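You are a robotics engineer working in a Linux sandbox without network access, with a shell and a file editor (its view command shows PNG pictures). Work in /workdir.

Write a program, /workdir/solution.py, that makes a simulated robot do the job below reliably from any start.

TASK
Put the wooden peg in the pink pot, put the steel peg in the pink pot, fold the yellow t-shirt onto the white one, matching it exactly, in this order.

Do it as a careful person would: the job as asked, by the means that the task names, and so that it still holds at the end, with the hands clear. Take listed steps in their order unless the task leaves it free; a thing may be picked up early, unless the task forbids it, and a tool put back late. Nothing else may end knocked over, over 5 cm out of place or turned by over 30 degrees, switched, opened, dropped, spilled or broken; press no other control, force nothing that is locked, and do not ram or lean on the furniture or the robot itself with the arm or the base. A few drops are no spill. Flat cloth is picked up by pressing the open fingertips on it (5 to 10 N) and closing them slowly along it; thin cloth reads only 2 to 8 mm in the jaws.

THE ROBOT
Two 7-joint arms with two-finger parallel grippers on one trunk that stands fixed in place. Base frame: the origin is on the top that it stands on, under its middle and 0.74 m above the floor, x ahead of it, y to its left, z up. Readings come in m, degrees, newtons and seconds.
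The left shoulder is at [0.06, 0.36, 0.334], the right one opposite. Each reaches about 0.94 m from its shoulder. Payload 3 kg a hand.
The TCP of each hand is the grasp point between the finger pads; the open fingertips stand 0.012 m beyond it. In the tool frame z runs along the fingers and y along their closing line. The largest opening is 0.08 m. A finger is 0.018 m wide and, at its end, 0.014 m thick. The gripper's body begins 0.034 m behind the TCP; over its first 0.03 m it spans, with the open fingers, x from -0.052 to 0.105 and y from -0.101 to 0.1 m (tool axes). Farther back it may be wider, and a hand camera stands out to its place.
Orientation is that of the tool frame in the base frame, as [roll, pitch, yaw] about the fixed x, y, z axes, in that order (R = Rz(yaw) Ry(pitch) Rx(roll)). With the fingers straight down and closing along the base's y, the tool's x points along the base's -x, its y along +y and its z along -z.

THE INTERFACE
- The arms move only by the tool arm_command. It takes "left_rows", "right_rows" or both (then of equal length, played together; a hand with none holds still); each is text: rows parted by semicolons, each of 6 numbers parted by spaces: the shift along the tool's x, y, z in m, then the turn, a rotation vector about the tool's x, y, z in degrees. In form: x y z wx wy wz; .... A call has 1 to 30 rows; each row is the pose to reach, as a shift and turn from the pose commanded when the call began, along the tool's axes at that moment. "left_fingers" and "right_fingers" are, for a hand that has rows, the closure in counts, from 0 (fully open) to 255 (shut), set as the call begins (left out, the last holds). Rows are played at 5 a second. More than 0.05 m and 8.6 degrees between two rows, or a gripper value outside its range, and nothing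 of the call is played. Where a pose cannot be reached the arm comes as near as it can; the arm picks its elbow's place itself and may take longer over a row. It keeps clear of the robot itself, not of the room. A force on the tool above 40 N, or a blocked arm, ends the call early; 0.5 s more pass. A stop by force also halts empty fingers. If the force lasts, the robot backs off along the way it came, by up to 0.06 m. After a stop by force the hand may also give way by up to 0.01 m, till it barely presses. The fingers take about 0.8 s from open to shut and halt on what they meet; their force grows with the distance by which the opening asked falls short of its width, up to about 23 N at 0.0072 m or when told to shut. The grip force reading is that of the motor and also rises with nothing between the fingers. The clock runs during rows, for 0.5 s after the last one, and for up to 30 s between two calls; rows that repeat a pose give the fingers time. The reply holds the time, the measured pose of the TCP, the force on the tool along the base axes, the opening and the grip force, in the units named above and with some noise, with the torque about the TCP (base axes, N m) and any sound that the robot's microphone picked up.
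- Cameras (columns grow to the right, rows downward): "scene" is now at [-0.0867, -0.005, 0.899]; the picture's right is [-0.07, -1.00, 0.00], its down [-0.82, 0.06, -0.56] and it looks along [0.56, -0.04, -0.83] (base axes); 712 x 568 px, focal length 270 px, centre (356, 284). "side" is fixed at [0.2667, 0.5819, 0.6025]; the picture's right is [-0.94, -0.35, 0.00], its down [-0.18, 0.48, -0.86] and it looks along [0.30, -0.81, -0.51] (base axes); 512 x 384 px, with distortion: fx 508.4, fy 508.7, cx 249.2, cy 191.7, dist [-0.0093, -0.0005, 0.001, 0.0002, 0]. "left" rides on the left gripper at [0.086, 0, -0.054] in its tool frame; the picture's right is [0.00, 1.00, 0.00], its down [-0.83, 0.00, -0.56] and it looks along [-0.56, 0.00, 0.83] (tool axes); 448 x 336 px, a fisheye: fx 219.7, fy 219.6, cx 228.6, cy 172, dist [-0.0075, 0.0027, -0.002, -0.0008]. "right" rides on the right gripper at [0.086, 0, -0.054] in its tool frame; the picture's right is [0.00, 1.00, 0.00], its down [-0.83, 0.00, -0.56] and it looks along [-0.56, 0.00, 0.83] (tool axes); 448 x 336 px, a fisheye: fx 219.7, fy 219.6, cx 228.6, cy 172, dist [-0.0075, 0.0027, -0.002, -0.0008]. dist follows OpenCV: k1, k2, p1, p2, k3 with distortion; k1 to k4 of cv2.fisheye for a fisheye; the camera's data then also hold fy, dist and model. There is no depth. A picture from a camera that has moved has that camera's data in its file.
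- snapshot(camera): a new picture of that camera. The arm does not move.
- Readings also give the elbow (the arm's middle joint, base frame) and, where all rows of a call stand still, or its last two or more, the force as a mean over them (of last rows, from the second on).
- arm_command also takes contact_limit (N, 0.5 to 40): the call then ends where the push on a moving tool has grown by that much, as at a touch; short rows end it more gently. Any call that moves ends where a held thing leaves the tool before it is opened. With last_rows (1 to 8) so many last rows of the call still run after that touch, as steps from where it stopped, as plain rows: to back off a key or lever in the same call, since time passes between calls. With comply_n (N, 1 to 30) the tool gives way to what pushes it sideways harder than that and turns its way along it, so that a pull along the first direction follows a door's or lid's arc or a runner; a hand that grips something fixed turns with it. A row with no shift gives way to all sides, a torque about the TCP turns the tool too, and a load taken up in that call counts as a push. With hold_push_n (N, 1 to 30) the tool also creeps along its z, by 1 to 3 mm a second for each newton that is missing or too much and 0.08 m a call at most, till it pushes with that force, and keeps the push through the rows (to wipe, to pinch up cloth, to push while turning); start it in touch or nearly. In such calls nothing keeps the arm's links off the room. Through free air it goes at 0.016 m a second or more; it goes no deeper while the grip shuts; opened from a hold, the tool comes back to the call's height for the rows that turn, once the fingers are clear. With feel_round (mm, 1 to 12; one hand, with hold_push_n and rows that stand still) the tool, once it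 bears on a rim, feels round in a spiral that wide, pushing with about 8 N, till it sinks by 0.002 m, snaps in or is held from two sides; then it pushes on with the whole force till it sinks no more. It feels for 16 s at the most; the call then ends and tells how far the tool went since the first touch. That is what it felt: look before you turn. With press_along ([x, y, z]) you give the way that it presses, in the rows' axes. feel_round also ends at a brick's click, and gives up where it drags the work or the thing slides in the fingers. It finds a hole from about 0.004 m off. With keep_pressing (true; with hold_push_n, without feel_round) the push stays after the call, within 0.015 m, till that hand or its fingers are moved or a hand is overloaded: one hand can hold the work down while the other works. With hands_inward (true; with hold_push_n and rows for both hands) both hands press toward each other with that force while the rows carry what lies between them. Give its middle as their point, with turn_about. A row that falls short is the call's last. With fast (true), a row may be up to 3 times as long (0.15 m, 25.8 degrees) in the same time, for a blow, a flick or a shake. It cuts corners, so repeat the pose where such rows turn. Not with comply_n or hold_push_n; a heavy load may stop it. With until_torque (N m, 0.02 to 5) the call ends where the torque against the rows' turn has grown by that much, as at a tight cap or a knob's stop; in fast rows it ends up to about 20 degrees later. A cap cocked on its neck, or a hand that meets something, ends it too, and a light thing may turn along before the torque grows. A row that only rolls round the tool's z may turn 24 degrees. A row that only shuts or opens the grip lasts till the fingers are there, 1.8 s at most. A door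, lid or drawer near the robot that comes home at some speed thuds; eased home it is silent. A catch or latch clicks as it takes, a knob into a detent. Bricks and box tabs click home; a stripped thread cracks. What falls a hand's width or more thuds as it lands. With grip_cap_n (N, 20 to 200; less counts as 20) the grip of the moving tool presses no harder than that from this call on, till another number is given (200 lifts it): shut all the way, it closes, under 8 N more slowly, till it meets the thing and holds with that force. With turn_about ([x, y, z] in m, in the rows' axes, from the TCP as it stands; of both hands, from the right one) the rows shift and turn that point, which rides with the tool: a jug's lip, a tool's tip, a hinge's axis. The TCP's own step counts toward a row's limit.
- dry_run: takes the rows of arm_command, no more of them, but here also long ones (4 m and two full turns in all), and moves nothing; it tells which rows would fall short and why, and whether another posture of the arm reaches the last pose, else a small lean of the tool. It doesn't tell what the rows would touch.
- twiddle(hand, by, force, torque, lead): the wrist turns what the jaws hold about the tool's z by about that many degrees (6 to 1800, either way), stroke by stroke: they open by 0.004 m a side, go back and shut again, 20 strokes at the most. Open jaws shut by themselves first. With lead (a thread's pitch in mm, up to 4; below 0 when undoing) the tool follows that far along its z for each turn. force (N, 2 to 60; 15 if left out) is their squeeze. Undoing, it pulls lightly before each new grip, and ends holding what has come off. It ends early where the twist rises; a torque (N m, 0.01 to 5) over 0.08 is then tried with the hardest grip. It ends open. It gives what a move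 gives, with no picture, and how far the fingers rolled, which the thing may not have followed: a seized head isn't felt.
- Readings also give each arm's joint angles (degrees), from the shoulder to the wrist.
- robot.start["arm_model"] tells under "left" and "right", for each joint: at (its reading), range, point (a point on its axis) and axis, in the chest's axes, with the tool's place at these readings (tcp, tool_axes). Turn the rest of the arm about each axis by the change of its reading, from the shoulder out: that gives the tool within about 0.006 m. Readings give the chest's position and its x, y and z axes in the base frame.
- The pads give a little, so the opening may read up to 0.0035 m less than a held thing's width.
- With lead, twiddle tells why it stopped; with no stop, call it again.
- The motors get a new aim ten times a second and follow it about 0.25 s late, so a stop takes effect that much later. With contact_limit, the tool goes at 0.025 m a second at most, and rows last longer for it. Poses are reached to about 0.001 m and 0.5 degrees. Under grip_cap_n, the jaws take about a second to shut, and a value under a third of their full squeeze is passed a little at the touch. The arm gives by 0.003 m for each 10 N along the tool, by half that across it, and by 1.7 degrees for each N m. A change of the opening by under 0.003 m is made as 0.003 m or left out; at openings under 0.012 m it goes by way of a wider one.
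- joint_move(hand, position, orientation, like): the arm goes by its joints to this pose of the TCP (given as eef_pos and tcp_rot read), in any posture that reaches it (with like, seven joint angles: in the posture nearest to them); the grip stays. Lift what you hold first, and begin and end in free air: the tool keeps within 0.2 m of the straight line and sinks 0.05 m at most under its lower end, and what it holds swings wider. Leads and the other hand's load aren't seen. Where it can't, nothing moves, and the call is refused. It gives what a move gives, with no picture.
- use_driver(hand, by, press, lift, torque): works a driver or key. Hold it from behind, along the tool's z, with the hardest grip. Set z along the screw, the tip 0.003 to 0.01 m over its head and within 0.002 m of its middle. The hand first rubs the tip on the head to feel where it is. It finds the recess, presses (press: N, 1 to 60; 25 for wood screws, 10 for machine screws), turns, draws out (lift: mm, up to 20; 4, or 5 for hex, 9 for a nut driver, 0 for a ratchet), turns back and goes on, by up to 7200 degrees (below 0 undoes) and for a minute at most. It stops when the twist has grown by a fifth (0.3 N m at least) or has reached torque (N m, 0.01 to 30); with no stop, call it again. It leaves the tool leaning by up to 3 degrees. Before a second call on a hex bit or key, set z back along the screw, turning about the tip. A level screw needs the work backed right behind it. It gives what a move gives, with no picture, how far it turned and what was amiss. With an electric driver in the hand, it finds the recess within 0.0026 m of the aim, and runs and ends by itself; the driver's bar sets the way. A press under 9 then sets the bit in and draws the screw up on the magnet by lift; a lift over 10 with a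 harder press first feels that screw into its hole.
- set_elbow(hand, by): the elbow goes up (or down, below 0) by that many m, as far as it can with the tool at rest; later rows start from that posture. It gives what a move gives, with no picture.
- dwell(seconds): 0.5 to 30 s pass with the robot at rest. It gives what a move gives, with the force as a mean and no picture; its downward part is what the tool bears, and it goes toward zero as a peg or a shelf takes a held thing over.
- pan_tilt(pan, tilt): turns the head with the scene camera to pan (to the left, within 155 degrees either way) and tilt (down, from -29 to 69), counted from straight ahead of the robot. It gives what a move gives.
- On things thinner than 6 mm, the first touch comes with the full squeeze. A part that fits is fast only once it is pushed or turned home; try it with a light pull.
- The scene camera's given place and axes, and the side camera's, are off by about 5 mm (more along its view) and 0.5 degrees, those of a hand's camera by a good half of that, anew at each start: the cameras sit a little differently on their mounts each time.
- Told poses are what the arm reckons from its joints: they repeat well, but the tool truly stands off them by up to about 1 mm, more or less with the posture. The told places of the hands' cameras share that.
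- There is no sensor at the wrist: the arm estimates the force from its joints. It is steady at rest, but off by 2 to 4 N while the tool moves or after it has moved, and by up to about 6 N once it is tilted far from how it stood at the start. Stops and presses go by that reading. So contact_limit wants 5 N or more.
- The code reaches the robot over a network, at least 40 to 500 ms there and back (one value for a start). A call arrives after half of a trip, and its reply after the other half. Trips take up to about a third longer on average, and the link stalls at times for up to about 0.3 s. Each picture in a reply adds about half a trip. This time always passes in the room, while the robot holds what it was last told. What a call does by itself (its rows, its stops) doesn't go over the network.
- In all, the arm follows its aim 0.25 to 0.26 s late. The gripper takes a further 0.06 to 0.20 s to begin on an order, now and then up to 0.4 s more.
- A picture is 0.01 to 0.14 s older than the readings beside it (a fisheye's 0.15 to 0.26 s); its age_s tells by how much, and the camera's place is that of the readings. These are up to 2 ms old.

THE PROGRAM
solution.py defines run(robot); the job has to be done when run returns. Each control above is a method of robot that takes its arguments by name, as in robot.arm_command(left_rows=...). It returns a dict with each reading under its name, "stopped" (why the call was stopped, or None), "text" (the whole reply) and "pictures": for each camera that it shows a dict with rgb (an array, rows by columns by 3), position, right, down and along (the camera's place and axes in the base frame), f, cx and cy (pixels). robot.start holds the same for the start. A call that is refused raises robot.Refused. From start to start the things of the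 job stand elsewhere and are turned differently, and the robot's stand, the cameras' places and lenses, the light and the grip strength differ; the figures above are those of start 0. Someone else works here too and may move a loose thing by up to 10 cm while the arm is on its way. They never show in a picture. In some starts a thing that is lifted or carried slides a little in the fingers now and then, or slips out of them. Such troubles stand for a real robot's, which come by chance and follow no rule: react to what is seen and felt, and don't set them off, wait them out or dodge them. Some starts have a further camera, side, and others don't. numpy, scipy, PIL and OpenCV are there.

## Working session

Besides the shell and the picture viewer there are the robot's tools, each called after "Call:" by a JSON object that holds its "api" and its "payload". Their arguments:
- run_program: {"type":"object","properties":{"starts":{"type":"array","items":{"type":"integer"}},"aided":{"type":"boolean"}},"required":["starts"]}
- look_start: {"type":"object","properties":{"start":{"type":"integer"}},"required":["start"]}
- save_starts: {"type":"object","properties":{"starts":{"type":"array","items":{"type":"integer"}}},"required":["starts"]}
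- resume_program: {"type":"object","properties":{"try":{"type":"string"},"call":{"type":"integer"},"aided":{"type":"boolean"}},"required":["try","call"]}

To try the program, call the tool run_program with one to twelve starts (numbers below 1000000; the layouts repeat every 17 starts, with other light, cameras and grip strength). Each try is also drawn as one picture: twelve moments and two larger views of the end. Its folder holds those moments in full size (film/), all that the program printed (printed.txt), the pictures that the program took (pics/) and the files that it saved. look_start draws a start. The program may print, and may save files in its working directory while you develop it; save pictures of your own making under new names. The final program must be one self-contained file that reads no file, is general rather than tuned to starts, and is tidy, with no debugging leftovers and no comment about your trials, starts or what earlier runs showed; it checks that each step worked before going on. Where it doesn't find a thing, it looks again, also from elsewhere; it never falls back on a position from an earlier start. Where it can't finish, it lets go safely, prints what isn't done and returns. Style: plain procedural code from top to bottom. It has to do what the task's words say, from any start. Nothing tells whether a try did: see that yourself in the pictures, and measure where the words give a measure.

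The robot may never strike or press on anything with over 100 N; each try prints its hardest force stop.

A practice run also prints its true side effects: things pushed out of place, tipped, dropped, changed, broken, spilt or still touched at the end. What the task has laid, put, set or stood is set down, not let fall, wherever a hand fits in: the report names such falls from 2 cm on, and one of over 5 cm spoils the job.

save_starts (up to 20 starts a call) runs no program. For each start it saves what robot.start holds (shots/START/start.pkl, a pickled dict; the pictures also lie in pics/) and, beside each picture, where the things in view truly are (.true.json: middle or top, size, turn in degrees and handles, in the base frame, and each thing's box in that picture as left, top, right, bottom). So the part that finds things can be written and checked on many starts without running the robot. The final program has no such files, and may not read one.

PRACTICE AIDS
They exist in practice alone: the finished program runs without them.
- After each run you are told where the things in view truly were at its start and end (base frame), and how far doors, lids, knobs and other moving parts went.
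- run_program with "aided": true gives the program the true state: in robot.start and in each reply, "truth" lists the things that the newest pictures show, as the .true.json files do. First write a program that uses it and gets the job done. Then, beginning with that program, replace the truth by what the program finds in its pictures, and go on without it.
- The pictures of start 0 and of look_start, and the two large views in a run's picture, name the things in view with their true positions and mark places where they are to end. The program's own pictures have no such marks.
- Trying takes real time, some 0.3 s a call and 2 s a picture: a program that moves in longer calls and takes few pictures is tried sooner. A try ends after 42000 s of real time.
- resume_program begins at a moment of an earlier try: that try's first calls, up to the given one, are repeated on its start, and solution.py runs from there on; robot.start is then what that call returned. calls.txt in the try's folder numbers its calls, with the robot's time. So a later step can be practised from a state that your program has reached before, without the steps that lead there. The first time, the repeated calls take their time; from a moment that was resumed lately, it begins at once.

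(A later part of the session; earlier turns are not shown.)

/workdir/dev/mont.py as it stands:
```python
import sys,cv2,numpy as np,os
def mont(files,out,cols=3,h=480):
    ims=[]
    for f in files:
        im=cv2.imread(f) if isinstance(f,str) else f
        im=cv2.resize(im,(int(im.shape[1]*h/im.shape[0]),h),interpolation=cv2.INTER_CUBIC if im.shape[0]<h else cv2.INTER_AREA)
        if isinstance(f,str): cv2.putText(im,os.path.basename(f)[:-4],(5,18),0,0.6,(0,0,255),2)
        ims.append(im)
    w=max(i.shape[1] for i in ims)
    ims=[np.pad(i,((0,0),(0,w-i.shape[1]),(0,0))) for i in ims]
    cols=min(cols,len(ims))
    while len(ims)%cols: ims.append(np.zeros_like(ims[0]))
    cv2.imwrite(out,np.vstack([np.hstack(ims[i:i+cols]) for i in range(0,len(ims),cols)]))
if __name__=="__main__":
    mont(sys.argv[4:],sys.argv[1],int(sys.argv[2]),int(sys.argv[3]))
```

```bash
cd /workdir; cat dev/b_see.py
```

```text
# ---------------------------------------------------------------- seeing

def project(cam, points):
    """Pixels of points in the base frame."""
    x, y, z = ((np.asarray(points, float) - cam["position"]) @ np.asarray(cam[axis]) for axis in ("right", "down", "along"))
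    if cam.get("model") == "fisheye":
        radius = np.hypot(x, y) + 1e-12
        angle = np.arctan2(radius, z)
        scale = np.where(angle < 1.3, angle * np.polyval([*cam["dist"][::-1], 1], angle ** 2) / radius, 1e3)
    else:
        scale = 1 / np.maximum(z, 1e-6)
    return np.stack([cam["cx"] + cam["f"] * x * scale, cam["cy"] + cam.get("fy", cam["f"]) * y * scale], -1)


def top_view(cam, z):
    """A hand's picture laid on the grid at height z, and where it shows that plane past the hand's own fingers."""
    u, v = cv2.split(project(cam, np.dstack([GRID, np.full(GRID.shape[:2], z)])).astype(np.float32))
    right, down = np.abs(u - cam["cx"]) / cam["f"], (v - cam["cy"]) / cam["f"]
    clear = (v > 1) & (np.hypot(right, down) < 0.98) & (down < np.where(right < 0.26, 0.5, 0.24))
    return cv2.remap(cam["rgb"].astype(np.float32), u, v, cv2.INTER_LINEAR), clear


def cells(points):
    """Grid indices of points."""
    index = np.clip(np.round((points - GRID[0, 0]) / CELL).astype(int), 0, np.array(GRID.shape[:2]) - 1)
    return index[..., 0], index[..., 1]


def within(middle, radius):
    return distance(GRID, middle) < radius


def hull_mask(points):
    mask = np.zeros(GRID.shape[:2], np.uint8)
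    cv2.fillConvexPoly(mask, cv2.convexHull(np.stack(cells(points)[::-1], -1).astype(np.int32)), 1)
    return mask > 0


def morph(image, operation, radius):
    size = 2 * int(round(radius / CELL)) + 1
    kernel = cv2.getStructuringElement(cv2.MORPH_ELLIPSE, (size, size))
    return cv2.morphologyEx(image.astype(np.float32), operation, kernel).astype(image.dtype)


def blobs(mask, least):
    """The connected parts of a mask that have at least that area, largest first."""
    _, labels, stats, _ = cv2.connectedComponentsWithStats(mask.astype(np.uint8))
    return [labels == i for i in 1 + np.argsort(-stats[1:, 4]) if stats[i, 4] * CELL ** 2 >= least]


def coloured(image, *names):
    """Where an image has one of the named colours."""
    ranges = {"yellow": (28, 68, 0.46), "teal": (150, 215, 0.2), "blue": (180, 240, 0.16), "pink": (305, 355, 0.22)}
    hue, saturation, value = cv2.split(cv2.cvtColor(image.astype(np.float32) / 255, cv2.COLOR_RGB2HSV))
    return np.any([(hue > low) & (hue < high) & (saturation > least) & (value > 0.11) for low, high, least in map(ranges.get, names)], axis=0)


def tints(view, blur):
    """Lightness, greenness and blueness as logarithms, so that the light and the colour cast only add a constant."""
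    red, green, blue = cv2.split(np.log(cv2.GaussianBlur(view, (0, 0), blur) + 4))
    return (red + green + blue) / 3, green - 0.75 * red - 0.25 * blue, blue - red


def feet_mask():
    return within(SHOULDER["left"], 0.1) | within(SHOULDER["right"], 0.1) | within(MAST, 0.06)


def pile_mask(middle, angle):
    return hull_mask(placed(mirrored([PILE_SIZE / 2, -PILE_SIZE / 2]), middle, angle))


def find_shirt(cam, z=0.005):
    view, clear = top_view(cam, z)
    yellow = morph(coloured(view, "yellow") & S["near"], cv2.MORPH_OPEN, 0.002)
    for cloth in blobs(yellow, 0.008)[:1]:
        whole = ndimage.binary_fill_holes(morph(cloth, cv2.MORPH_CLOSE, 0.004))
        if (whole & clear).sum() > 0.9 * whole.sum():
            return {"mask": whole, "points": GRID[whole], "middle": GRID[whole].mean(0), "area": whole.sum() * CELL ** 2,
                    "print": morph(whole & coloured(view, "teal"), cv2.MORPH_OPEN, 0.002).sum() * CELL ** 2}


def find_table(cams, shirt):
    """The surface that the robot stands on and that has the colour found around the shirt."""
    ring = morph(shirt["mask"], cv2.MORPH_DILATE, 0.07) & ~morph(shirt["mask"], cv2.MORPH_DILATE, 0.03)
    top = shirt["mask"].copy()
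    for cam in cams:
        view, clear = top_view(cam, 0.0)
        if (ring & clear).sum() > 500:
            light, green, blue = (tint - np.median(tint[ring & clear]) for tint in tints(view, 2.5))
            top |= clear & (np.abs(green) < 0.028) & (np.abs(blue) < 0.16) & (light > -0.7)
    return hull_mask(np.vstack([GRID[blobs(morph(top, cv2.MORPH_OPEN, 0.024), 0)[0]], MAST, *SHOULDER.values()]))


def find_tubs(cam):
    """Large blue things that stand on the table."""
    view, clear = top_view(cam, 0.07)
    parts = blobs(morph(coloured(view, "blue") & clear, cv2.MORPH_OPEN, 0.02), 0.01)
    return [part for part in parts if S["table"][part].mean() > 0.2]


def find_pot(cam):
    """The middle of the pot's rim, and how much of its bottom is covered."""
    view, clear = top_view(cam, POT_TOP)
    pink = morph(coloured(view, "pink") & S["near"], cv2.MORPH_OPEN, 0.004)
    for part in blobs(morph(pink, cv2.MORPH_CLOSE, 0.016), 0.003):
        middle, radius = cv2.minEnclosingCircle(GRID[part].astype(np.float32))
        if 0.9 < radius / POT_RADIUS < 1.4 and hull_mask(GRID[part]).sum() * CELL ** 2 > 0.75 * np.pi * POT_RADIUS ** 2:
            middle = middle + unit(heading(np.subtract(middle, cam["position"][:2]))) * max(0, radius - POT_RADIUS)
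            return {"middle": middle, "covered": (within(middle, 0.04) & ~coloured(view, "pink")).sum() * CELL ** 2}


def detail(tint):
    """A tint less its background, which takes shadows away but not slim things."""
    coarse = np.clip((tint - np.median(tint)) * 70 + 128, 0, 255).astype(np.uint8)
    return (coarse - cv2.medianBlur(coarse, 25).astype(np.float32)) / 70


def find_peg(cam, kind):
    """A slim patch of sharp edges on the bare table: wooden if it is browner than the table, else steel."""
    view, clear = top_view(cam, PEG_SIZE[2] * 0.75)
    light, _, blue = tints(view, 0.8)
    if not (S["table"] & clear).any():
        return None
    dark = morph(light < np.percentile(light[S["table"] & clear], 70) - 1.15, cv2.MORPH_OPEN, 0.01)
    large = blobs(morph(coloured(view, "pink", "blue", "yellow"), cv2.MORPH_CLOSE, 0.004), 0.0025)
    pile = morph(pile_mask(S["pile"]["middle"], S["pile"]["angle"]), cv2.MORPH_DILATE, 0.04)
    bare = morph(S["table"] & clear & ~np.any([feet_mask(), pile, dark, *large], axis=0), cv2.MORPH_ERODE, 0.008)
    window = ndimage.find_objects((S["table"] & clear).astype(int))[0]
    light, blue, bare = detail(light[window]), detail(blue[window]), bare[window]
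    edges = np.minimum(np.hypot(*np.gradient(light)) + np.hypot(*np.gradient(blue)), 0.1)
    mean = lambda image, shape: cv2.filter2D(image, -1, (shape / shape.sum()).astype(np.float32))
    best = {"score": 0.018}
    for angle in np.arange(0, 180, 6.0):
        along, across = cv2.split(local(CELL * (np.moveaxis(np.indices((65, 65)), 0, -1) - 32), 0, angle))
        outside = np.maximum(np.abs(along) - PEG_SIZE[0] / 2, np.abs(across) - PEG_SIZE[1] / 2) - 0.002
        body, ring = np.clip(0.5 - outside / CELL, 0, 1), (outside > 0.002) * (outside < 0.016) * (1 + 3 * (np.abs(across) < 0.01))
        halves = [mean(edges * bare, body * (along * end > 0)) for end in (1, -1)]
        scores = 0.3 * np.maximum(*halves) + 0.7 * np.minimum(*halves) - 1.5 * mean(edges, ring)
        scores *= (mean(blue, body) < -0.06) == (kind == "wooden")
        if scores.max() > best["score"]:
            best = {"middle": GRID[window][np.unravel_index(scores.argmax(), scores.shape)], "angle": angle, "score": scores.max()}
    return best if "middle" in best else None


def find_pile(cam):
    """The white shirt, a little bluer than the table: its middle and the heading away from its collar."""
    view, clear = top_view(cam, PILE_TOP - 0.008)
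    light, _, blue = tints(view, 1.5)
    plain = S["table"] & clear & ~feet_mask() & ~morph(coloured(view, "pink", "blue", "yellow"), cv2.MORPH_DILATE, 0.002)
    if plain.sum() < 10000:
        return None
    blue = np.clip(blue - np.percentile(blue[plain], 35), -0.03, 0.12) * plain
    contrast = 1.5 * cv2.blur(blue, (80, 80)) - cv2.blur(blue, (170, 170)) / (cv2.blur(plain.astype(np.float32), (170, 170)) + 0.05)
    middle = GRID[np.unravel_index(np.argmax(np.where(plain, contrast, -1)), plain.shape)]
    inner, outer = np.median(blue[within(middle, 0.07) & plain]), np.median(blue[within(middle, 0.22) & ~within(middle, 0.14) & plain])
    for white in blobs(morph(plain & within(middle, 0.19) & (blue > (inner + outer) / 2), cv2.MORPH_OPEN, 0.008), 0.025)[:1]:
        middle, angle, size = box_of(GRID[hull_mask(GRID[white])], 0, 45)
        angle += 90 * (size[0] < size[1])
        along, across = cv2.split(local(GRID, middle, angle))
        rough = np.hypot(*np.gradient(light))
        back, front = (rough[(np.abs(along - s) < 0.03) & (np.abs(across) < 0.05)].mean() for s in (-0.065, 0.065))
        if inner - outer > 0.025 and np.abs(np.sort(size)[::-1] - PILE_SIZE).max() < 0.035:
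            return {"middle": middle, "angle": wrap(angle + 180 * (front > back))}


def find_hem(shirt):
    """The end of the outline that is square and as wide as the body: its corners and the heading into the shirt."""
    ends = []
    for angle in np.arange(0, 360, 2.0):
        points = local(shirt["points"][::3], 0, angle)
        start = np.percentile(points[:, 0], 0.5)
        end = points[points[:, 0] < start + 0.14]
        low, high = np.percentile(end[:, 1], [0.5, 99.5])
        fill = 3 * len(end) * CELL ** 2 / (0.142 * (high - low + 0.004))
        ends.append((fill - 2 * max(0, abs(high - low - SHIRT_WIDTH) - 0.015), angle, start))
    score, angle, start = max(ends)
    points = local(shirt["points"], 0, angle)
    points = points[points[:, 0] < start + 0.06]
    corners = [points[np.argsort(points[:, 0] - side * points[:, 1])[:6]].mean(0) + [-0.003, side * 0.003] for side in (1, -1)]
    return {"score": score, "angle": wrap(angle), "corners": placed(corners, 0, angle)}


def body_frame(shirt, hem):
    """The middle of the hem, the heading from there to the collar, and the shirt's length."""
    middle = hem["corners"].mean(0)
    points = local(shirt["points"], middle, hem["angle"])
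    length = np.percentile(points[:, 0], 99.9)
    body = [(s, span(points, 1, s).mean()) for s in np.arange(0.04, 0.2, 0.02)]
    neck = (length, np.percentile(points[points[:, 0] > length - 0.022, 1], [2, 98]).mean())
    slope, offset = np.polyfit(*np.transpose(body + [neck] * 4), 1)
    return placed([0, offset], middle, hem["angle"]), hem["angle"] + np.degrees(np.arctan(slope)), length


def search(find, hand, place, height, yaw=-90):
    """Looks for a thing from over a place and, failing that, from higher up and from around it."""
    for shift, up, turn in (((0, 0), 0, 0), ((0, 0), 0.2, 90), ((-0.05, 0.15), 0.25, 90), ((-0.05, -0.15), 0.25, 90), ((-0.15, 0), 0.3, 0)):
        thing = find(look(hand, np.add(place, shift), min(height + up, 0.6), wrap(yaw + turn, 181)))
        if thing is not None:
            return thing
        say("   not found from", shift, up, turn)


def from_above(find, hand, place):
    """A small thing as seen from straight over it, wherever it is now."""
    for _ in range(4):
        thing = search(find, hand, place, 0.26, wrap(S["aim"][hand][3], 180))
        if thing is None or distance(thing["middle"], S["last look"]["position"]) < 0.035:
            break
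        place = thing["middle"]
    return thing


def need(thing, trouble):
    """Passes a thing or a success on, or else ends the job with that trouble."""
    if not thing:
        raise RuntimeError(trouble)
    return thing


def survey():
    """Finds the shirt, the table, what stands on it and the pile."""
    S["near"] = within(np.array([0.3, 0]), 0.65)
    for x, y in ((0.43, 0.26), (0.33, 0.2), (0.5, 0.33)):
        travel({h: camera_pose(h, np.array([x, SIDE[h] * y]), 0.55, 0) for h in HANDS}, 0.08)
        cams = [snap(h) for h in HANDS]
        seen = lambda find: next((thing for thing in map(find, cams) if thing), None)
        S["shirt"] = seen(find_shirt)
        if S["shirt"]:
            S["table"] = find_table(cams, S["shirt"])
            S["pile"] = seen(find_pile)
            if S["pile"]:
                S["near"] = morph(S["table"], cv2.MORPH_DILATE, 0.03)
                S["tubs"] = seen(find_tubs) or []
                return sorted(cams, key=lambda cam: -distance(cam["position"], S["pile"]["middle"]))
    raise RuntimeError("the yellow shirt or the pile was not found")
```

```bash
cd /workdir; cat dev/c_plan.py; cat dev/z_debug.py; cat dev/build.py
```

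```text
# ---------------------------------------------------------------- choosing places

def room_around(masks):
    """For each cell, the distance to the nearest of the masks; below zero inside them."""
    taken = np.any(masks, axis=0)
    return (ndimage.distance_transform_edt(~taken) - ndimage.distance_transform_edt(taken)) * CELL


def map_room(*more):
    """Where hands can go low, and where cloth can lie."""
    tall = [feet_mask(), within(S["pot"]["middle"], POT_RADIUS), *S["tubs"]]
    S["hand room"] = room_around(tall)
    S["cloth room"] = room_around([~S["table"], *tall, *more])


def reach_cost(hand, places, z=0.0):
    radius = distance(places, SHOULDER[hand])
    nearest, farthest = (0.345, 0.76) if z < 0.1 else (0.27, 0.785 - 0.25 * (z - 0.15) ** 2)
    return 0.02 * (radius - 0.55) ** 2 + 2 * np.maximum(0, nearest - radius) ** 2 + 6 * np.maximum(0, radius - farthest) ** 2


def bump_cost(places, closing, camera):
    """How far a low hand's body and camera would come too near to standing things."""
    parts = [unit(closing) * k for k in (-0.075, -0.035, 0.035, 0.075)] + [camera * 0.08]
    return sum(4 * np.maximum(0, 0.05 - S["hand room"][cells(places + part)]) ** 2 for part in parts)


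def grip_cost(places, closing, z):
    """Of two hands at their places: reach, standing things, and the arms' crossing."""
    apart = np.reshape(places["left"] - places["right"], (-1, 2))[0]
    outward = unit(closing + 90) * np.sign(unit(closing + 90) @ apart)
    cost = 0.1 * max(0, 0.3 * np.linalg.norm(apart) - apart[1]) ** 2
    for hand in HANDS:
        cost = cost + reach_cost(hand, places[hand], z) + (z < 0.1) * bump_cost(places[hand], closing, SIDE[hand] * outward)
    return cost


def place_cost(origins, angle, outline, grips):
    """Of cloth and of the grips on it. Its outline is a list of (place along it, half width there);
    a grip is (left hand's point, right hand's, closing heading, height, whether the hands may swap)."""
    at = lambda point: origins + placed(point, 0, angle)
    cost = sum(10 * np.maximum(0, 0.015 - S["cloth room"][cells(at((s, t)))]) ** 2 for s, half in outline for t in np.linspace(-half, half, 6))
    for a, b, closing, z, either in grips:
        ways = [(a, b), (b, a)] if either else [(a, b)]
        cost = cost + np.min([grip_cost({"left": at(left), "right": at(right)}, angle + closing, z) for left, right in ways], axis=0)
    return cost


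def best_place(angles, outline, grips, extra=lambda origins, angle: 0):
    """The origin and heading on the table that cost least."""
    origins = GRID[::5, ::5][S["table"][::5, ::5]]
    costs = np.array([place_cost(origins, angle, outline, grips) + extra(origins, angle) for angle in angles])
    i, j = np.unravel_index(costs.argmin(), costs.shape)
    say("   place", origins[j].round(3), angles[i], "cost %.4f" % costs.min())
    return origins[j], float(angles[i])


def side_by_side(s, half, z):
    return (s, half), (s, -half), 0, z, False


def spreading_place(heap):
    """Where the hands end when they lay the shirt down by its sleeves, and the way they go."""
    outline = [(0.035, 0.12), (0.02, 0.23), (-0.08, 0.17), (-0.17, 0.16), (-0.26, 0.16), (-0.34, 0.14)]
    half = SLEEVE_SPAN / 2 - 0.022
    grips = [side_by_side(0, half, 0), side_by_side(-0.34, half, 0.4), side_by_side(-0.23, HEM_GRIP, 0)]
    extra = lambda origins, angle: 0.3 * distance(origins - unit(angle) * 0.12, heap) ** 2 + 3e-6 * angle ** 2
    return best_place(np.arange(-60, 61, 5), outline, grips, extra)


def turning_place():
    """Where the hem can be laid so that each hand reaches both of its corners."""
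    outline = [(0, 0.16), (0.1, 0.16), (0.2, 0.16), (0.28, 0.2), (0.34, 0.18)]
    grips = [side_by_side(0, HEM_GRIP, 0), side_by_side(0, -HEM_GRIP, 0), side_by_side(0.3, -HEM_GRIP, 0.4)]
    return best_place(np.arange(70, 111, 5), outline, grips)


def folding_place():
    """Where the flat shirt can lie with all grips of its folds in reach."""
    outline = [(0, 0.156), (0.08, 0.156), (0.16, 0.156), (0.26, 0.21), (0.35, 0.225), (0.39, 0.14), (SHIRT_LENGTH, 0.05)]
    grips = [side_by_side(0, HEM_GRIP, 0), side_by_side(0.42, HEM_GRIP, 0.48), side_by_side(0, PACKET_GRIP, 0), side_by_side(0.39, PACKET_GRIP, 0)]
    grips += [((0.016, side * 0.156), (0.36, side * 0.21), 90, 0, True) for side in (1, -1)]
    return best_place(np.arange(-60, 71, 3), outline, grips)


def stacking_place(pile, side):
    """Where the pile, pushed from one side, is in the reach of both hands."""
    outline = [(s, 0.08) for s in (-0.11, 0, 0.125)]
    grips = [side_by_side(0.1, PACKET_GRIP, 0.12), side_by_side(-0.13, PACKET_GRIP, 0.3)]
    lengths = np.arange(0.05, 0.42, 0.01)
    options = []
    for turn in np.arange(-18, 19, 2):
        angle = pile["angle"] + turn
        lane = pile["middle"] + unit(angle - 90 * side) * lengths[:, None]
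        cost = place_cost(lane, angle, outline, grips) + 0.1 * np.cumsum(place_cost(lane, angle, outline, [])) + 0.02 * lengths + 2e-5 * turn ** 2
        options.append((cost.min(), tuple(lane[cost.argmin()]), angle))
    say("   stack", min(options))
    return {"middle": np.array(min(options)[1]), "angle": min(options)[2]}


def resting_place(fold, angle):
    """Where the folded shirt can wait, as straight behind its fold as may be."""
    outline = [(s, 0.105) for s in (0, 0.08, 0.16, 0.23)]
    extra = lambda origins, a: local(origins, fold, angle) ** 2 @ [0.02, 0.2] + 3e-6 * (a - angle) ** 2
    return best_place(angle + np.arange(-30, 31, 5), outline, [side_by_side(0, PACKET_GRIP, 0)], extra)


def assign(a, b, closing):
    """Which hand takes which of two points."""
    return min({"left": a, "right": b}, {"left": b, "right": a}, key=lambda places: grip_cost(places, closing, 0))


def best_hand(*places):
    return min(HANDS, key=lambda hand: sum(reach_cost(hand, place) for place in places))


import os, time, pickle
T0 = time.time()
try:
    KEY = int(os.getcwd().split("start")[-1])
except ValueError:
    KEY = -1


def P(name, default):
    return VARIANTS.get(KEY, {}).get(name, VARIANTS.get("all", {}).get(name, default))


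def brief(x):
    if isinstance(x, dict):
        return "{" + " ".join("%s:%s" % (k, brief(v)) for k, v in x.items() if k not in ("points", "mask")) + "}"
        return "[" + " ".join(brief(v) for v in x) + "]"
    if isinstance(x, (float, np.floating)):
        return "%.0f" % x if abs(x) > 3 else "%.4f" % x if abs(x) < 0.005 and x else "%.3f" % x
    return str(x)


def say(*a):
    with open("log.txt", "a") as f:
        print(*map(brief, a), file=f)


def tell(tag=""):
    r = S["reply"]
    say("[%s] t=%.1f real=%.0f" % (tag, r["time_s"], time.time() - T0),
        *["| %s %s F%s w%.4f" % (h[0], " ".join("%.3f" % v if i < 3 else "%.0f" % v for i, v in enumerate(measured(h))), r[h + "_wrist_force"], r[h + "_gripper_width"]) for h in HANDS])


def remarks(reply):
    return [x[:170] for x in reply["text"].split("\n") if not x.startswith(("left_", "right_", "time_s", "chest", "head", "truth"))][:1]


def keep(camera, reply):
    S["snap"] = reply
    S["n"] = S.get("n", 0) + 1
    pickle.dump(dict(cam=reply["pictures"][camera], truth=reply.get("truth"), tag=camera, aim=dict(S["aim"]), t=S["reply"]["time_s"]), open("shot%03d_%s.pkl" % (S["n"], camera), "wb"))
    with open("log.txt", "a") as f:
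        f.write("#%d" % S["n"])
    return reply


def truth(name):
    for t in S.get("snap", {}).get("truth", None) or []:
        if t["name"].startswith(name):
            return {k: v for k, v in t.items() if k not in ("box", "size", "foot_top_z", "name", "corners")}
"""build.py 'VARIANTS dict' -> solution.py with logging;  build.py final -> without."""
import sys,re,ast
src="".join(open('/workdir/dev/'+f).read() for f in ('a_base.py','b_see.py','c_plan.py','d_pegs.py','e_shirt.py'))
if sys.argv[1]=='final':
    src="".join(l for l in src.splitlines(True) if not re.match(r'\s*(say|tell)\(',l) and '# DEBUG' not in l)
    src=re.sub(r'\bP\("\w+", ([^()]+)\)',r'\1',src)
    src=src.replace('keep(camera, S["robot"].snapshot(camera=camera))','S["robot"].snapshot(camera=camera)')
else:
    src+=open('/workdir/dev/z_debug.py').read()+"\n\nVARIANTS = "+sys.argv[1]+"\n"
ast.parse(src); open('/workdir/solution.py','w').write(src)
```

```bash
cd /workdir; cat dev/e_shirt.py
```

```text
# ---------------------------------------------------------------- handling cloth

def see_shirt(place, height=0.57, z=0.005):
    shirt = S["shirt"] = need(search(lambda cam: find_shirt(cam, z), "left", place, height), "the yellow shirt was not found")
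    say("see: area %.4f print %.4f" % (shirt["area"], shirt["print"]), truth("yellow"))
    tell("see")
    return shirt


def pinch(edges, into, yaws, opening=0.038, bite=0.022, floor=0.0, least=0.001, scoop=True, hover=0.12):
    """Presses the open fingertips on the cloth's edge and closes them along it. True if every hand has cloth."""
    hands = list(edges)
    at = lambda z: {h: [*(edges[h] + unit(into) * (bite - opening / 2)), floor + TIP + z, yaws[h], 0, 0] for h in hands}
    if not travel(at(hover), opening):
        return False
    for attempt in range(3):
        play(rows_to([at(0)], 0.025, rows_to([at(0.016)], 0.03 if attempt else 0.22)), opening)
        tell("pressed")
        push = {h: S["reply"][h + "_wrist_force"][2] for h in hands}
        shift = {h: np.array([*unit(into) * (opening / 2 - 0.004) * scoop, np.clip((push[h] - 9) * 0.0003, -0.002, 0.004)]) for h in hands}
        if not play(rows_in_place(hands, 4, shift), 0):
            play(rows_in_place(hands, 4), 0)
        tell("shut")
        hands = [h for h in hands if jaws(h) < least]
        if not hands or attempt == 2:
            break
        bite, opening = bite + 0.01, opening + 0.006
        play(rows_to([shifted(hands, (0, 0), 0.016)], 0.08, rows_in_place(hands, 3)), opening)
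    return holding(edges)


def holding(hands):
    return all(0.001 <= jaws(h) < 0.025 for h in hands)


def let_go(hands, wipe=(0, 0), opening=0.04):
    """Opens the jaws, strokes the pinched edge flat and rises."""
    rows = rows_to([shifted(hands, wipe, 0.01)], 0.08, rows_in_place(hands, 4))
    rows = rows_to([{h: eased(h, [*pose[:2], pose[2] + 0.1, pose[3], 0, 0]) for h, pose in rows[-1].items()}], after=rows)
    if not play(rows, opening):
        move([shifted(hands, (0, 0), 0.1)], opening)


def carry(legs, speed=0.22):
    """Carries cloth along. True if every hand got to the end with it."""
    move(legs, speed=speed)
    tell("carried")
    return holding(legs[-1]) and all(np.linalg.norm(measured(h)[:3] - pose[:3]) < 0.03 for h, pose in legs[-1].items())


def put_down():
    """Lowers whatever the hands still hold to the table before they open."""
    hands = [h for h in HANDS if holding([h])]
    if hands:
        low = {h: eased(h, [*S["aim"][h][:2], 0.07, S["aim"][h][3], 0, 0]) for h in hands if S["aim"][h][2] > 0.07}
        if low and all(S["table"][cells(pose[:2])] for pose in low.values()):
            move([low], speed=0.12)
    for hand in HANDS:
        if jaws(hand) < 0.03 or S["aim"][hand][2] < 0.1:
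            let_go([hand], opening=0.05)


# ---------------------------------------------------------------- laying the shirt flat

def outward_yaws(across):
    return {"left": across - 180, "right": across}


def spread(shirt):
    """Takes the two points farthest apart, draws them apart in the air and lays the shirt down."""
    hull = cv2.convexHull(shirt["points"].astype(np.float32))[:, 0].astype(float)
    gaps = distance(hull[:, None], hull[None])
    a, b = hull[list(np.unravel_index(gaps.argmax(), gaps.shape))]
    ends = assign(a, b, heading(a - b) + 90)
    across = wrap(heading(ends["left"] - ends["right"]) - 90) + 90
    end, angle = spreading_place(shirt["middle"])
    at = lambda s, z: pair(end + unit(angle) * s, angle + 90, SLEEVE_SPAN / 2 - 0.022, z)
    if not pinch({h: ends[h] - SIDE[h] * 0.022 * unit(across) for h in HANDS}, across - 90, outward_yaws(across), 0.05, 0.025, scoop=False, hover=0.15):
        return False
    lift = {h: S["aim"][h] + [*(SIDE[h] * 0.02 * unit(across)), 0.08, 0, 0, 0] for h in HANDS}
    if not carry([lift, at(-0.28, 0.41), at(-0.34, 0.38), at(0, 0.035)]):
        return False
    let_go(HANDS, unit(angle) * 0.02, 0.05)
    S["shirt"]["middle"] = end - unit(angle) * 0.12
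    return True


def print_in_sight():
    """Whether the head's camera sees the print on the shirt that hangs by its hem."""
    cam = snap("scene")
    middle = (S["aim"]["left"] + S["aim"]["right"])[:3] / 2 - [0, 0, 0.3]
    column, row = project(cam, middle).astype(int)
    count = coloured(cam["rgb"], "teal")[max(row - 14, 0):row + 14, max(column - 18, 0):column + 18].sum()
    say("   print pixels", count)
    return count > 12


def hang_out(hem, turned):
    """Hangs the shirt by its hem. Lays it back up for folding or, if it faces the wrong way, aside for the hands to change corners."""
    corners = dict(zip(HANDS, hem["corners"]))
    across = wrap(heading(corners["left"] - corners["right"]) - 90) + 90
    if not -25 < across < 205:
        corners, across = dict(zip(HANDS, hem["corners"][::-1])), wrap(across + 90) + 90
    half = min(HEM_GRIP, distance(*hem["corners"]) / 2 - 0.006)
    origin, angle = folding_place()
    at = lambda s, z, tilt=0: pair(origin + unit(angle) * s, angle + 90, half, z, tilt)
    if not pinch({h: corners[h] - SIDE[h] * 0.014 * unit(across) for h in HANDS}, hem["angle"], outward_yaws(across), 0.035, 0.02):
        return None
    if not carry([shifted(HANDS, unit(hem["angle"]) * 0.08, 0.2), at(0.25, 0.48), at(0.42, 0.48, 10)]):
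        return None
    if turned is True or turned is None and print_in_sight():
        outcome, legs = "flat", [at(0.42, 0.44, 10), at(0.24, 0.25), at(0.07, 0.07), at(0, 0.025)]
    else:
        start = (origin + unit(angle) * 0.3, angle + 90)
        origin, angle = turning_place()
        at = lambda s, z: pair(origin + unit(angle) * s, angle - 90, half, z)
        halfway = pair((start[0] + origin + unit(angle) * 0.15) / 2, (start[1] + angle - 90) / 2, half, 0.48)
        outcome, legs = "aside", [halfway, at(0.28, 0.46), at(0.3, 0.33), at(0.06, 0.07), at(0, 0.024)]
    if not carry(legs):
        return None
    let_go(HANDS, unit(angle) * -0.02)
    S["shirt"]["middle"] = origin + unit(angle) * 0.2
    return outcome


def lay_flat():
    """Works the shirt until it lies open and back up. Gives it with its frame."""
    outcome = None
    for _ in range(12):
        shirt = see_shirt(S["shirt"]["middle"])
        hem = find_hem(shirt)
        origin, angle, length = body_frame(shirt, hem)
        say("   hem score %.3f length %.3f" % (hem["score"], length), origin.round(3), angle, outcome)
        is_open = hem["score"] > 0.9 and shirt["area"] > 0.126 and length > SHIRT_LENGTH - 0.035
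        if outcome == "flat" and is_open and shirt["print"] < 0.0005:
            return shirt, origin, angle, length
        if hem["score"] > 0.85 and shirt["area"] > 0.06:
            known = True if outcome == "aside" else False if outcome == "flat" and is_open else None
            outcome = hang_out(hem, known)
        else:
            outcome = spread(shirt) and "spread"
        if not outcome:
            put_down()
    raise RuntimeError("the shirt could not be laid flat")


# ---------------------------------------------------------------- folding

def fold_over(edges, goals, toward, end_z, **grip):
    """Pinches the edge points and turns them over onto the goal points."""
    away = {h: edges[h] - edges.get(other(h), SHOULDER[other(h)]) for h in edges}
    cost = lambda h, yaw: 0.1 * (twist_cost(h, yaw, edges[h]) + twist_cost(h, yaw, goals[h])) + unit(yaw) @ unit(heading(away[h]))
    yaws = {h: min((wound(h, toward + turn, edges[h]) for turn in (90, -90)), key=lambda yaw: cost(h, yaw)) for h in edges}
    if not pinch(edges, toward, yaws, **grip):
        return False
    starts = {h: S["aim"][h] for h in edges}
    ends = {h: goals[h] - unit(toward) * (unit(toward) @ (starts[h][:2] - edges[h]) + 0.004) for h in edges}

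    def arc(h, part):
        z = starts[h][2] + (end_z - starts[h][2]) * part + 0.375 * distance(ends[h], starts[h]) * np.sin(np.pi * part)
        return eased(h, [*(starts[h][:2] + (ends[h] - starts[h][:2]) * (1 - np.cos(np.pi * part)) / 2), z, yaws[h], 0, 0])

    steps = max(8, int(max(distance(goals[h], edges[h]) for h in edges) / 0.028))
    parts = np.insert(np.linspace(0, 1, steps + 1)[1:], -1, 1 - 0.33 / steps)
    done = carry([{h: arc(h, part) for h in edges} for part in parts], 0.245)
    let_go(edges, unit(toward) * 0.02) if done else put_down()
    return done


def fold_sides(shirt, origin, angle, length):
    """Turns each side with its sleeve onto the back, the hem's end a little narrower. Gives the strip, or None."""
    for side in (1, -1):
        for attempt in range(3):
            points = local(shirt["points"], origin, angle) * [1, side]
            hem = np.array([span(points, 0, min(0.13, span(points, 1, 0.025)[1] - 0.02))[0] + 0.016, span(points, 1, 0.025)[1]])
            sleeve = np.array([length - 0.065, span(points, 1, length - 0.065, 0.004)[1]])
            if attempt and points[:, 1].max() > sleeve[1] + 0.02:
                sleeve = points[np.argmax(points[:, 1] - (points[:, 0] < 0.2))]
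            creases = (P("hem_crease", 0.085), PILE_SIZE[1] / 2 - 0.002)
            moves = [(placed(point * [1, side], origin, angle), placed([point[0], side * (2 * crease - point[1])], origin, angle), point[1] - crease)
                     for point, crease in zip((hem, sleeve), creases)]
            say("   side", side, hem, sleeve)
            hands = {h: moves[place is not moves[0][0]] for h, place in assign(moves[0][0], moves[1][0], angle + 90).items()}
            hands = {h: job for h, job in hands.items() if job[2] > 0.03}
            if not hands:
                break
            if attempt == 2:
                return None
            if not fold_over({h: job[0] for h, job in hands.items()}, {h: job[1] for h, job in hands.items()}, angle - 90 * side, 0.024):
                put_down()
            shirt = see_shirt(origin + unit(angle) * 0.21, 0.5)
    return shirt


def fold_half(strip, origin, angle):
    """Turns the hem onto the shoulders, a little short of them. Gives the packet, or None."""
    points = local(strip["points"], origin, angle)
    low, high = (np.mean([span(points, 1, s).mean() for s in stretch]) for stretch in ((0.02, 0.04, 0.06), (0.3, 0.33, 0.36)))
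    neck = span(points, 0, high, 0.07)[1]
    edges = {h: placed([span(points, 0, low + SIDE[h] * PACKET_GRIP)[0], low + SIDE[h] * PACKET_GRIP], origin, angle) for h in HANDS}
    goals = {h: placed([neck - P("short", 0.03), high + SIDE[h] * PACKET_GRIP], origin, angle) for h in HANDS}
    if not fold_over(edges, goals, angle, 0.032, opening=0.04, bite=0.024, floor=0.002):
        put_down()
    return see_packet(origin + unit(angle) * 0.32, angle)


def see_packet(place, angle, floor=0.0):
    """The folded shirt's outline and rectangle; the heading runs from its fold into it."""
    packet = see_shirt(place, 0.42, floor + 0.015)
    packet["middle"], packet["angle"], packet["size"] = box_of(packet["points"], angle, 15)
    packet["neat"] = np.abs(packet["size"] - PILE_SIZE).max() < 0.03 and packet["area"] > 0.88 * np.prod(packet["size"])
    say("   packet", packet["middle"].round(3), packet["angle"], packet["size"].round(3), "fill %.3f" % (packet["area"] / np.prod(packet["size"])), packet["neat"])
    return packet


def fold_shirt():
    """Gives the shirt folded to the pile's size, back up."""
    for _ in range(3):
        shirt, origin, angle, length = lay_flat()
        strip = fold_sides(shirt, origin, angle, length)
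        if strip:
            packet = fold_half(strip, origin, angle)
            if packet["size"][0] > 0.38 and packet["size"][1] < 0.22:
                packet = fold_half(packet, origin, angle)
            if packet["neat"]:
                return packet
    raise RuntimeError("the shirt did not fold neatly")


# ---------------------------------------------------------------- stacking

def take_fold(packet, floor=0.0):
    """Pinches all layers of the folded shirt near both ends of its fold."""
    middle, angle = packet["middle"], packet["angle"]
    points = local(packet["points"], middle, angle)
    across = wrap(angle, 180) + 90
    edges = [placed([span(points, 0, t)[0], t], middle, angle) for t in (PACKET_GRIP, -PACKET_GRIP)]
    edges = dict(zip(HANDS, sorted(edges, key=lambda edge: -edge @ unit(across))))
    return pinch(edges, angle, outward_yaws(across), P("fw", 0.052), P("fbite", 0.03), floor + 0.004, least=0.0032, scoop=floor == 0)


def draw_back(packet):
    """Draws the folded shirt along the table to where it is out of the pile's way."""
    fold = packet["middle"] - unit(packet["angle"]) * packet["size"][0] / 2
    place, angle = resting_place(fold, packet["angle"])
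    if distance(place, fold) < 0.02:
        return packet
    if take_fold(packet):
        carry([shifted(HANDS, unit(packet["angle"]) * -0.02, 0.014), *(pair(place + unit(angle) * 0.012, angle + 90, PACKET_GRIP, z) for z in (0.03, 0.024))], 0.15)
    let_go(HANDS, unit(angle) * -0.02, 0.045)
    return {"middle": place + unit(angle) * 0.11, "angle": angle}


def push_pile(pile, goal, tilt):
    """Slides the pile with the open fingertips against the long side of its lowest shirt."""
    way = heading(goal["middle"] - pile["middle"])
    side = np.sign(np.sin(np.radians(pile["angle"] - way)))
    hand = best_hand(S["home"]["middle"])
    travel({other(hand): parked(other(hand))})

    def at(part, angle, gap, z):
        place = placed([0, side * (PILE_SIZE[1] / 2 + gap)], pile["middle"] + (goal["middle"] - pile["middle"]) * part, angle)
        return {hand: [*place, z, wound(hand, angle + 90 * side, S["home"]["middle"]), -tilt, 0]}

    along = pile["angle"] + np.clip(wrap(way + 90 * side - pile["angle"]), -20, 20)
    z = P("push_z", 0.0165)
    travel(at(0, pile["angle"], 0.05, 0.16), 0.08)
    if move([at(0, pile["angle"], 0.042, 0.04)]) and move([at(0, pile["angle"], 0.04, z)], speed=0.06):
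        move([at(0, pile["angle"], 0.013, z), at(0.2, along, 0.013, z), at(0.8, along, 0.013, z), at(1, goal["angle"], 0.013, z + 0.001)], speed=0.08)
    tell("pushed")
    back = unit(goal["angle"] + 90 * side) * 0.025
    move([shifted([hand], back, 0.006), shifted([hand], 2 * back, 0.15)])


def see_pile(place):
    pile = need(search(find_pile, "left", place, 0.42), "the pile was not found")
    say("   pile", pile, truth("folded white"), truth("folded blue"))
    return pile


def lay_on(pile, packet, floor=0.0):
    """Hangs the folded shirt by its fold and lays it on the pile, collar first, which turns it front up."""
    if not take_fold(packet, floor):
        return False
    length = packet["size"][0]
    hang, touch, end = length - 0.015, P("touch", -0.132), length / 2 - 0.021
    at = lambda s, z: pair(pile["middle"] + unit(pile["angle"]) * s, pile["angle"] + 90, PACKET_GRIP, PILE_TOP + TIP + z)
    lift = [shifted(HANDS, unit(packet["angle"]) * s, z) for s, z in ((0.03, 0.1), (0.11, 0.21), (0.13, 0.27 - floor))]
    bulge = P("bulge", 0.014)
    if not carry(lift + [at(touch - 0.02, hang + 0.04)], 0.15):
        return False
    if not carry([at(touch, hang), at((touch + end) / 2 + bulge, hang / 2 + bulge), at(end - 0.015, 0.035), at(end, 0.016)], 0.12):
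        return False
    let_go(HANDS, unit(pile["angle"]) * 0.02, 0.05)
    return True


def misfit(packet, pile):
    """How far the shirt sticks out over the pile's edges, and how far it falls short of them."""
    low, high = np.percentile(local(packet["points"], pile["middle"], pile["angle"]), [0.2, 99.8], axis=0)
    over = np.concatenate([high, -low]) - np.tile(PILE_SIZE / 2, 2)
    say("   misfit", over.round(3))
    return over.max(), -over.min()


def stack(packet):
    """Brings the pile within reach of both hands, lays the shirt on it and pushes it back. True if the shirt matches it."""
    home = S["home"] = see_pile(S["pile"]["middle"])
    side = SIDE[best_hand(home["middle"])]
    map_room()
    goal = stacking_place(home, side)
    lane = pile_mask(home["middle"], home["angle"]) | pile_mask(goal["middle"], goal["angle"])
    map_room(morph(hull_mask(GRID[lane]), cv2.MORPH_DILATE, 0.015))
    packet = draw_back(packet)
    pile = home
    for _ in range(3):
        if distance(pile["middle"], goal["middle"]) > 0.04:
            push_pile(pile, goal, 15)
            pile = S["away"] = see_pile(goal["middle"])
    packet = see_packet(packet["middle"], packet["angle"])
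    laid = lay_on(pile, packet)
    if not laid:
        put_down()
    packet = see_packet(pile["middle"], pile["angle"] + 180, PILE_TOP)
    out, short = misfit(packet, pile)
    snap("side") if "side" in S["robot"].start["pictures"] else None  # DEBUG
    return_pile(pile, packet)
    return laid and packet["neat"] and packet["print"] > 0.0005 and out < 0.018 and short < 0.025


def return_pile(pile, packet):
    """Pushes the pile back to where it stood, following it by the shirt on top."""
    for _ in range(3):
        if distance(pile["middle"], S["home"]["middle"]) < 0.025:
            S["away"] = None
            return
        push_pile(pile, S["home"], 32)
        before, packet = packet, see_packet(S["home"]["middle"], S["home"]["angle"] + 180, PILE_TOP)
        pile = S["away"] = {"middle": pile["middle"] + packet["middle"] - before["middle"], "angle": pile["angle"] + wrap(packet["angle"] - before["angle"])}
        say("   back", pile, S["home"], truth("folded white"), truth("folded blue"))


# ---------------------------------------------------------------- the job

def run(robot):
    S.update(robot=robot, reply=robot.start, moving=[], away=None, table=np.ones(GRID.shape[:2], bool))
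    S["aim"] = {hand: measured(hand) for hand in HANDS}
    todo = ["put the wooden peg in the pot", "put the steel peg in the pot", "fold the yellow shirt", "match it to the white one"]
    try:
        cams = survey()
        hand, below = choose_peg_hand(cams), None
        say("survey", hand, S["pile"], S["pot"], len(S["tubs"]), truth("pink"))
        for kind in ("wooden", "steel"):
            below = put_peg(hand, kind, cams, below)
            todo.pop(0)
        if P("pegs_only", False): return  # DEBUG
        map_room(pile_mask(S["pile"]["middle"], S["pile"]["angle"]))
        packet = fold_shirt()
        todo.pop(0)
        need(stack(packet), "the shirt does not lie squarely on the pile")
        todo.pop(0)
    except (RuntimeError, robot.Refused) as trouble:
        say("TROUBLE", trouble, __import__("traceback").format_exc())
        print("Stopped:", trouble)
        put_down()
    travel({hand: parked(hand) for hand in HANDS}, 0.08)
    if S["away"]:
        todo.append("push the pile back to its place")
    print("Not done: " + "; ".join(todo) if todo else "Done.")
    tell("end")
```

```bash
cd /workdir; cat dev/d_pegs.py; cat dev/lg.py dev/sq.py; ls runs | tail -20
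```

```text
# ---------------------------------------------------------------- the pegs

def has_peg(hand):
    return 0.008 < jaws(hand) < 0.026


def free_yaw(hand, place, yaws):
    """Of some yaws, the one that keeps the hand clear of standing things and turns it least."""
    cost = lambda yaw: bump_cost(place, yaw + 90, -unit(yaw)) + 1e-3 * twist_cost(hand, yaw, place) + 2e-6 * abs(yaw - S["aim"][hand][3])
    return min((wound(hand, yaw, place) for yaw in yaws), key=cost)


def grasp_peg(hand, kind, peg):
    """Takes the peg across its middle and lifts it; near the other arm's foot the wrist leans away. Gives the grip's pose, or None."""
    map_room()
    middle, foot = peg["middle"], SHOULDER[other(hand)]
    yaw = free_yaw(hand, middle, [peg["angle"], peg["angle"] + 180])
    tilt = lean(yaw, heading(foot - middle), np.clip(390 * (0.2 - distance(foot, middle)), 0, 25))
    height = 0.0175 if tilt.any() else 0.02 if bump_cost(middle, yaw + 90, -unit(yaw)) else 0.0145
    at = lambda z: {hand: np.array([*middle, z, yaw, *tilt])}
    if tilt.any():
        travel({hand: at(0.13)[hand] + [*unit(heading(middle - foot)) * 0.12, 0, 0, 0, 0]})
    travel(at(0.09), 0.08)
    seen = find_peg(snap(hand), kind)
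    say("   hover", kind, peg, seen, truth(kind))
    if seen and seen["score"] > 0.028 and distance(seen["middle"], middle) > 0.022:
        return None
    if move([at(0.042)], 0.05, 0.12) and move([at(height)], contact_limit=8):
        play(rows_in_place([hand], 5), 0)
    tell("peg shut")
    move([at(height + 0.066 + 0.0007 * abs(tilt[0]))], None if has_peg(hand) else 0.05, 0.12)
    if tilt.any():
        move([shifted([hand], unit(heading(middle - foot)) * 0.1, 0)], speed=0.12)
    return at(height)[hand] if has_peg(hand) else None


def set_in_pot(hand, grip, below):
    """Carries the held peg over the pot and sets it down inside, across the one below. True if it got there."""
    reach_down = grip[2] + PEG_SIZE[0] / 2 * np.sin(np.radians(abs(grip[4])))
    first = grip[3] if below is None else below + 90
    S["hand room"] = room_around([feet_mask(), *S["tubs"]])
    for _ in range(4):
        middle = S["pot"]["middle"]
        yaw = free_yaw(hand, middle, first + np.arange(0, 360, 15 if bump_cost(middle, first + 90, -unit(first)) else 180))
        at = lambda z: {hand: [*middle, z, yaw, 0, 0]}
        move([at(reach_down + 0.066)], speed=0.15)
        seen = find_pot(snap(hand))
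        say("   over", S["pot"], seen, truth("pink"), truth("wooden"), truth("steel"))
        if seen is None and has_peg(hand):
            move([at(0.2)])
            seen = find_pot(snap(hand))
        if seen is None or not has_peg(hand):
            return False
        if distance(seen["middle"], middle) < 0.011:
            break
        S["pot"] = seen
    rest = max(reach_down, grip[2] + (0 if below is None else PEG_SIZE[2] - 0.002)) + 0.005
    move([at(reach_down + 0.058)], speed=0.1)
    move([at(rest)], contact_limit=6)
    tell("peg down")
    inside = has_peg(hand) and measured(hand)[2] < reach_down + 0.034
    if inside:
        play(rows_in_place([hand], 4), 0.032)
    move([at(reach_down + 0.08)], speed=0.12)
    return inside


def lay_back(hand, grip):
    """Sets a peg that did not go in down where it was taken, to take it anew."""
    move([{hand: grip + [0, 0, 0.075, 0, 0, 0]}, {hand: grip + [0, 0, 0.02, 0, 0, 0]}], speed=0.12)
    move([{hand: grip}], contact_limit=6)
    let_go([hand])


def put_peg(hand, kind, cams, below):
    """Puts a peg in the pot and sees it lie there. Gives the heading along which it lies."""
    find = lambda cam: find_peg(cam, kind)
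    covered = S["pot"]["covered"]
    place = max(filter(None, map(find, cams + [S["last look"]])), key=lambda peg: peg["score"], default=S["pot"])["middle"]
    for _ in range(6):
        peg = need(from_above(find, hand, place), "the %s peg was not found" % kind)
        place, grip = peg["middle"], grasp_peg(hand, kind, peg)
        inside = grip is not None and set_in_pot(hand, grip, below)
        yaw = S["aim"][hand][3]
        if has_peg(hand):
            lay_back(hand, grip)
        aimed_at = S["pot"]["middle"]
        S["pot"] = need(from_above(find_pot, hand, aimed_at), "the pot was not found")
        say("   in pot?", kind, inside, S["pot"], covered, truth(kind))
        if S["pot"]["covered"] > 0.0003 + (0 if inside and distance(S["pot"]["middle"], aimed_at) < 0.015 else covered):
            return yaw
    raise RuntimeError("the %s peg could not be put in the pot" % kind)


def choose_peg_hand(cams):
    """The hand that reaches the pot best, which it then looks into."""
    place = next(filter(None, map(find_pot, cams)), S["shirt"])["middle"]
    hand = best_hand(place, *(peg["middle"] for peg in (find_peg(cams[0], "wooden"),) if peg))
    S["pot"] = need(from_above(find_pot, hand, place), "the pot was not found")
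    return hand
"""Short form of a run's log: lg.py RUN [from-text] [width]"""
import sys,re
t=open(f'/workdir/runs/{sys.argv[1]}/log.txt').read()
t=t[t.rindex('in pot?'):].split('\n',1)[1] if len(sys.argv)<3 or sys.argv[2]=='-' else t[t.index(sys.argv[2]):]
w=int(sys.argv[3]) if len(sys.argv)>3 else 150
for l in t.split('\n'):
    if l.startswith(('[see]','[pressed]','  File','    ')): continue
    l=re.sub(r' real=\d+','',l); l=re.sub(r'\{centre:.*own_corners.*','',l); l=re.sub(r'F\[\S+ \S+ (\S+)\]',r'F\1',l); l=l.replace('0.','.').replace(' -0 ',' 0 ').replace(' -0 ',' 0 ').replace(' 0 0 F',' F')
    print(l[:w])
"""Top views of the looks of a run: sq.py OUT COLS RUN[:first[:last]] ..."""
import sys,glob,pickle,os; sys.path[:0]=['/workdir','/workdir/dev']
os.chdir('/workdir')
from solution import *
from mont import mont
ims=[]; N=int(sys.argv[2])
for a in sys.argv[3:]:
    r,lo,hi=(a.split(':')+['',''])[:3]
    for f in sorted(glob.glob(f'runs/{r}/shot*.pkl')):
        n=int(os.path.basename(f)[4:7]); c=pickle.load(open(f,'rb'))['cam']
        if n<int(lo or 3) or n>int(hi or 999) or c.get('model')!='fisheye' or c['position'][2]<0.33: continue
        p=np.array(c['position']); w=min(0.33,p[2]*0.5+0.02); z=0.05 if p[1]>0.4 else 0.005
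        g=np.linspace(w,-w,330); P3=np.dstack([*np.meshgrid(p[0]+g,p[1]+g,indexing='ij'),np.full((330,330),z)])
        u,v=cv2.split(project(c,P3).astype(np.float32)); im=cv2.remap(c['rgb'],u,v,cv2.INTER_CUBIC)[...,::-1].copy()
        cv2.putText(im,'%s #%d'%(r.split('start')[1],n),(4,16),0,0.55,(0,0,255),2); ims.append(im)
mont(ims,sys.argv[1],N,min(330,1980//N))
011_start120
011_start121
011_start122
011_start123
012_start112
012_start117
012_start120
013_start117
014_start112
014_start117
014_start119
014_start120
014_start124
014_start125
015_start127
015_start133
015_start134
015_start136
015_start137
015_start139
```

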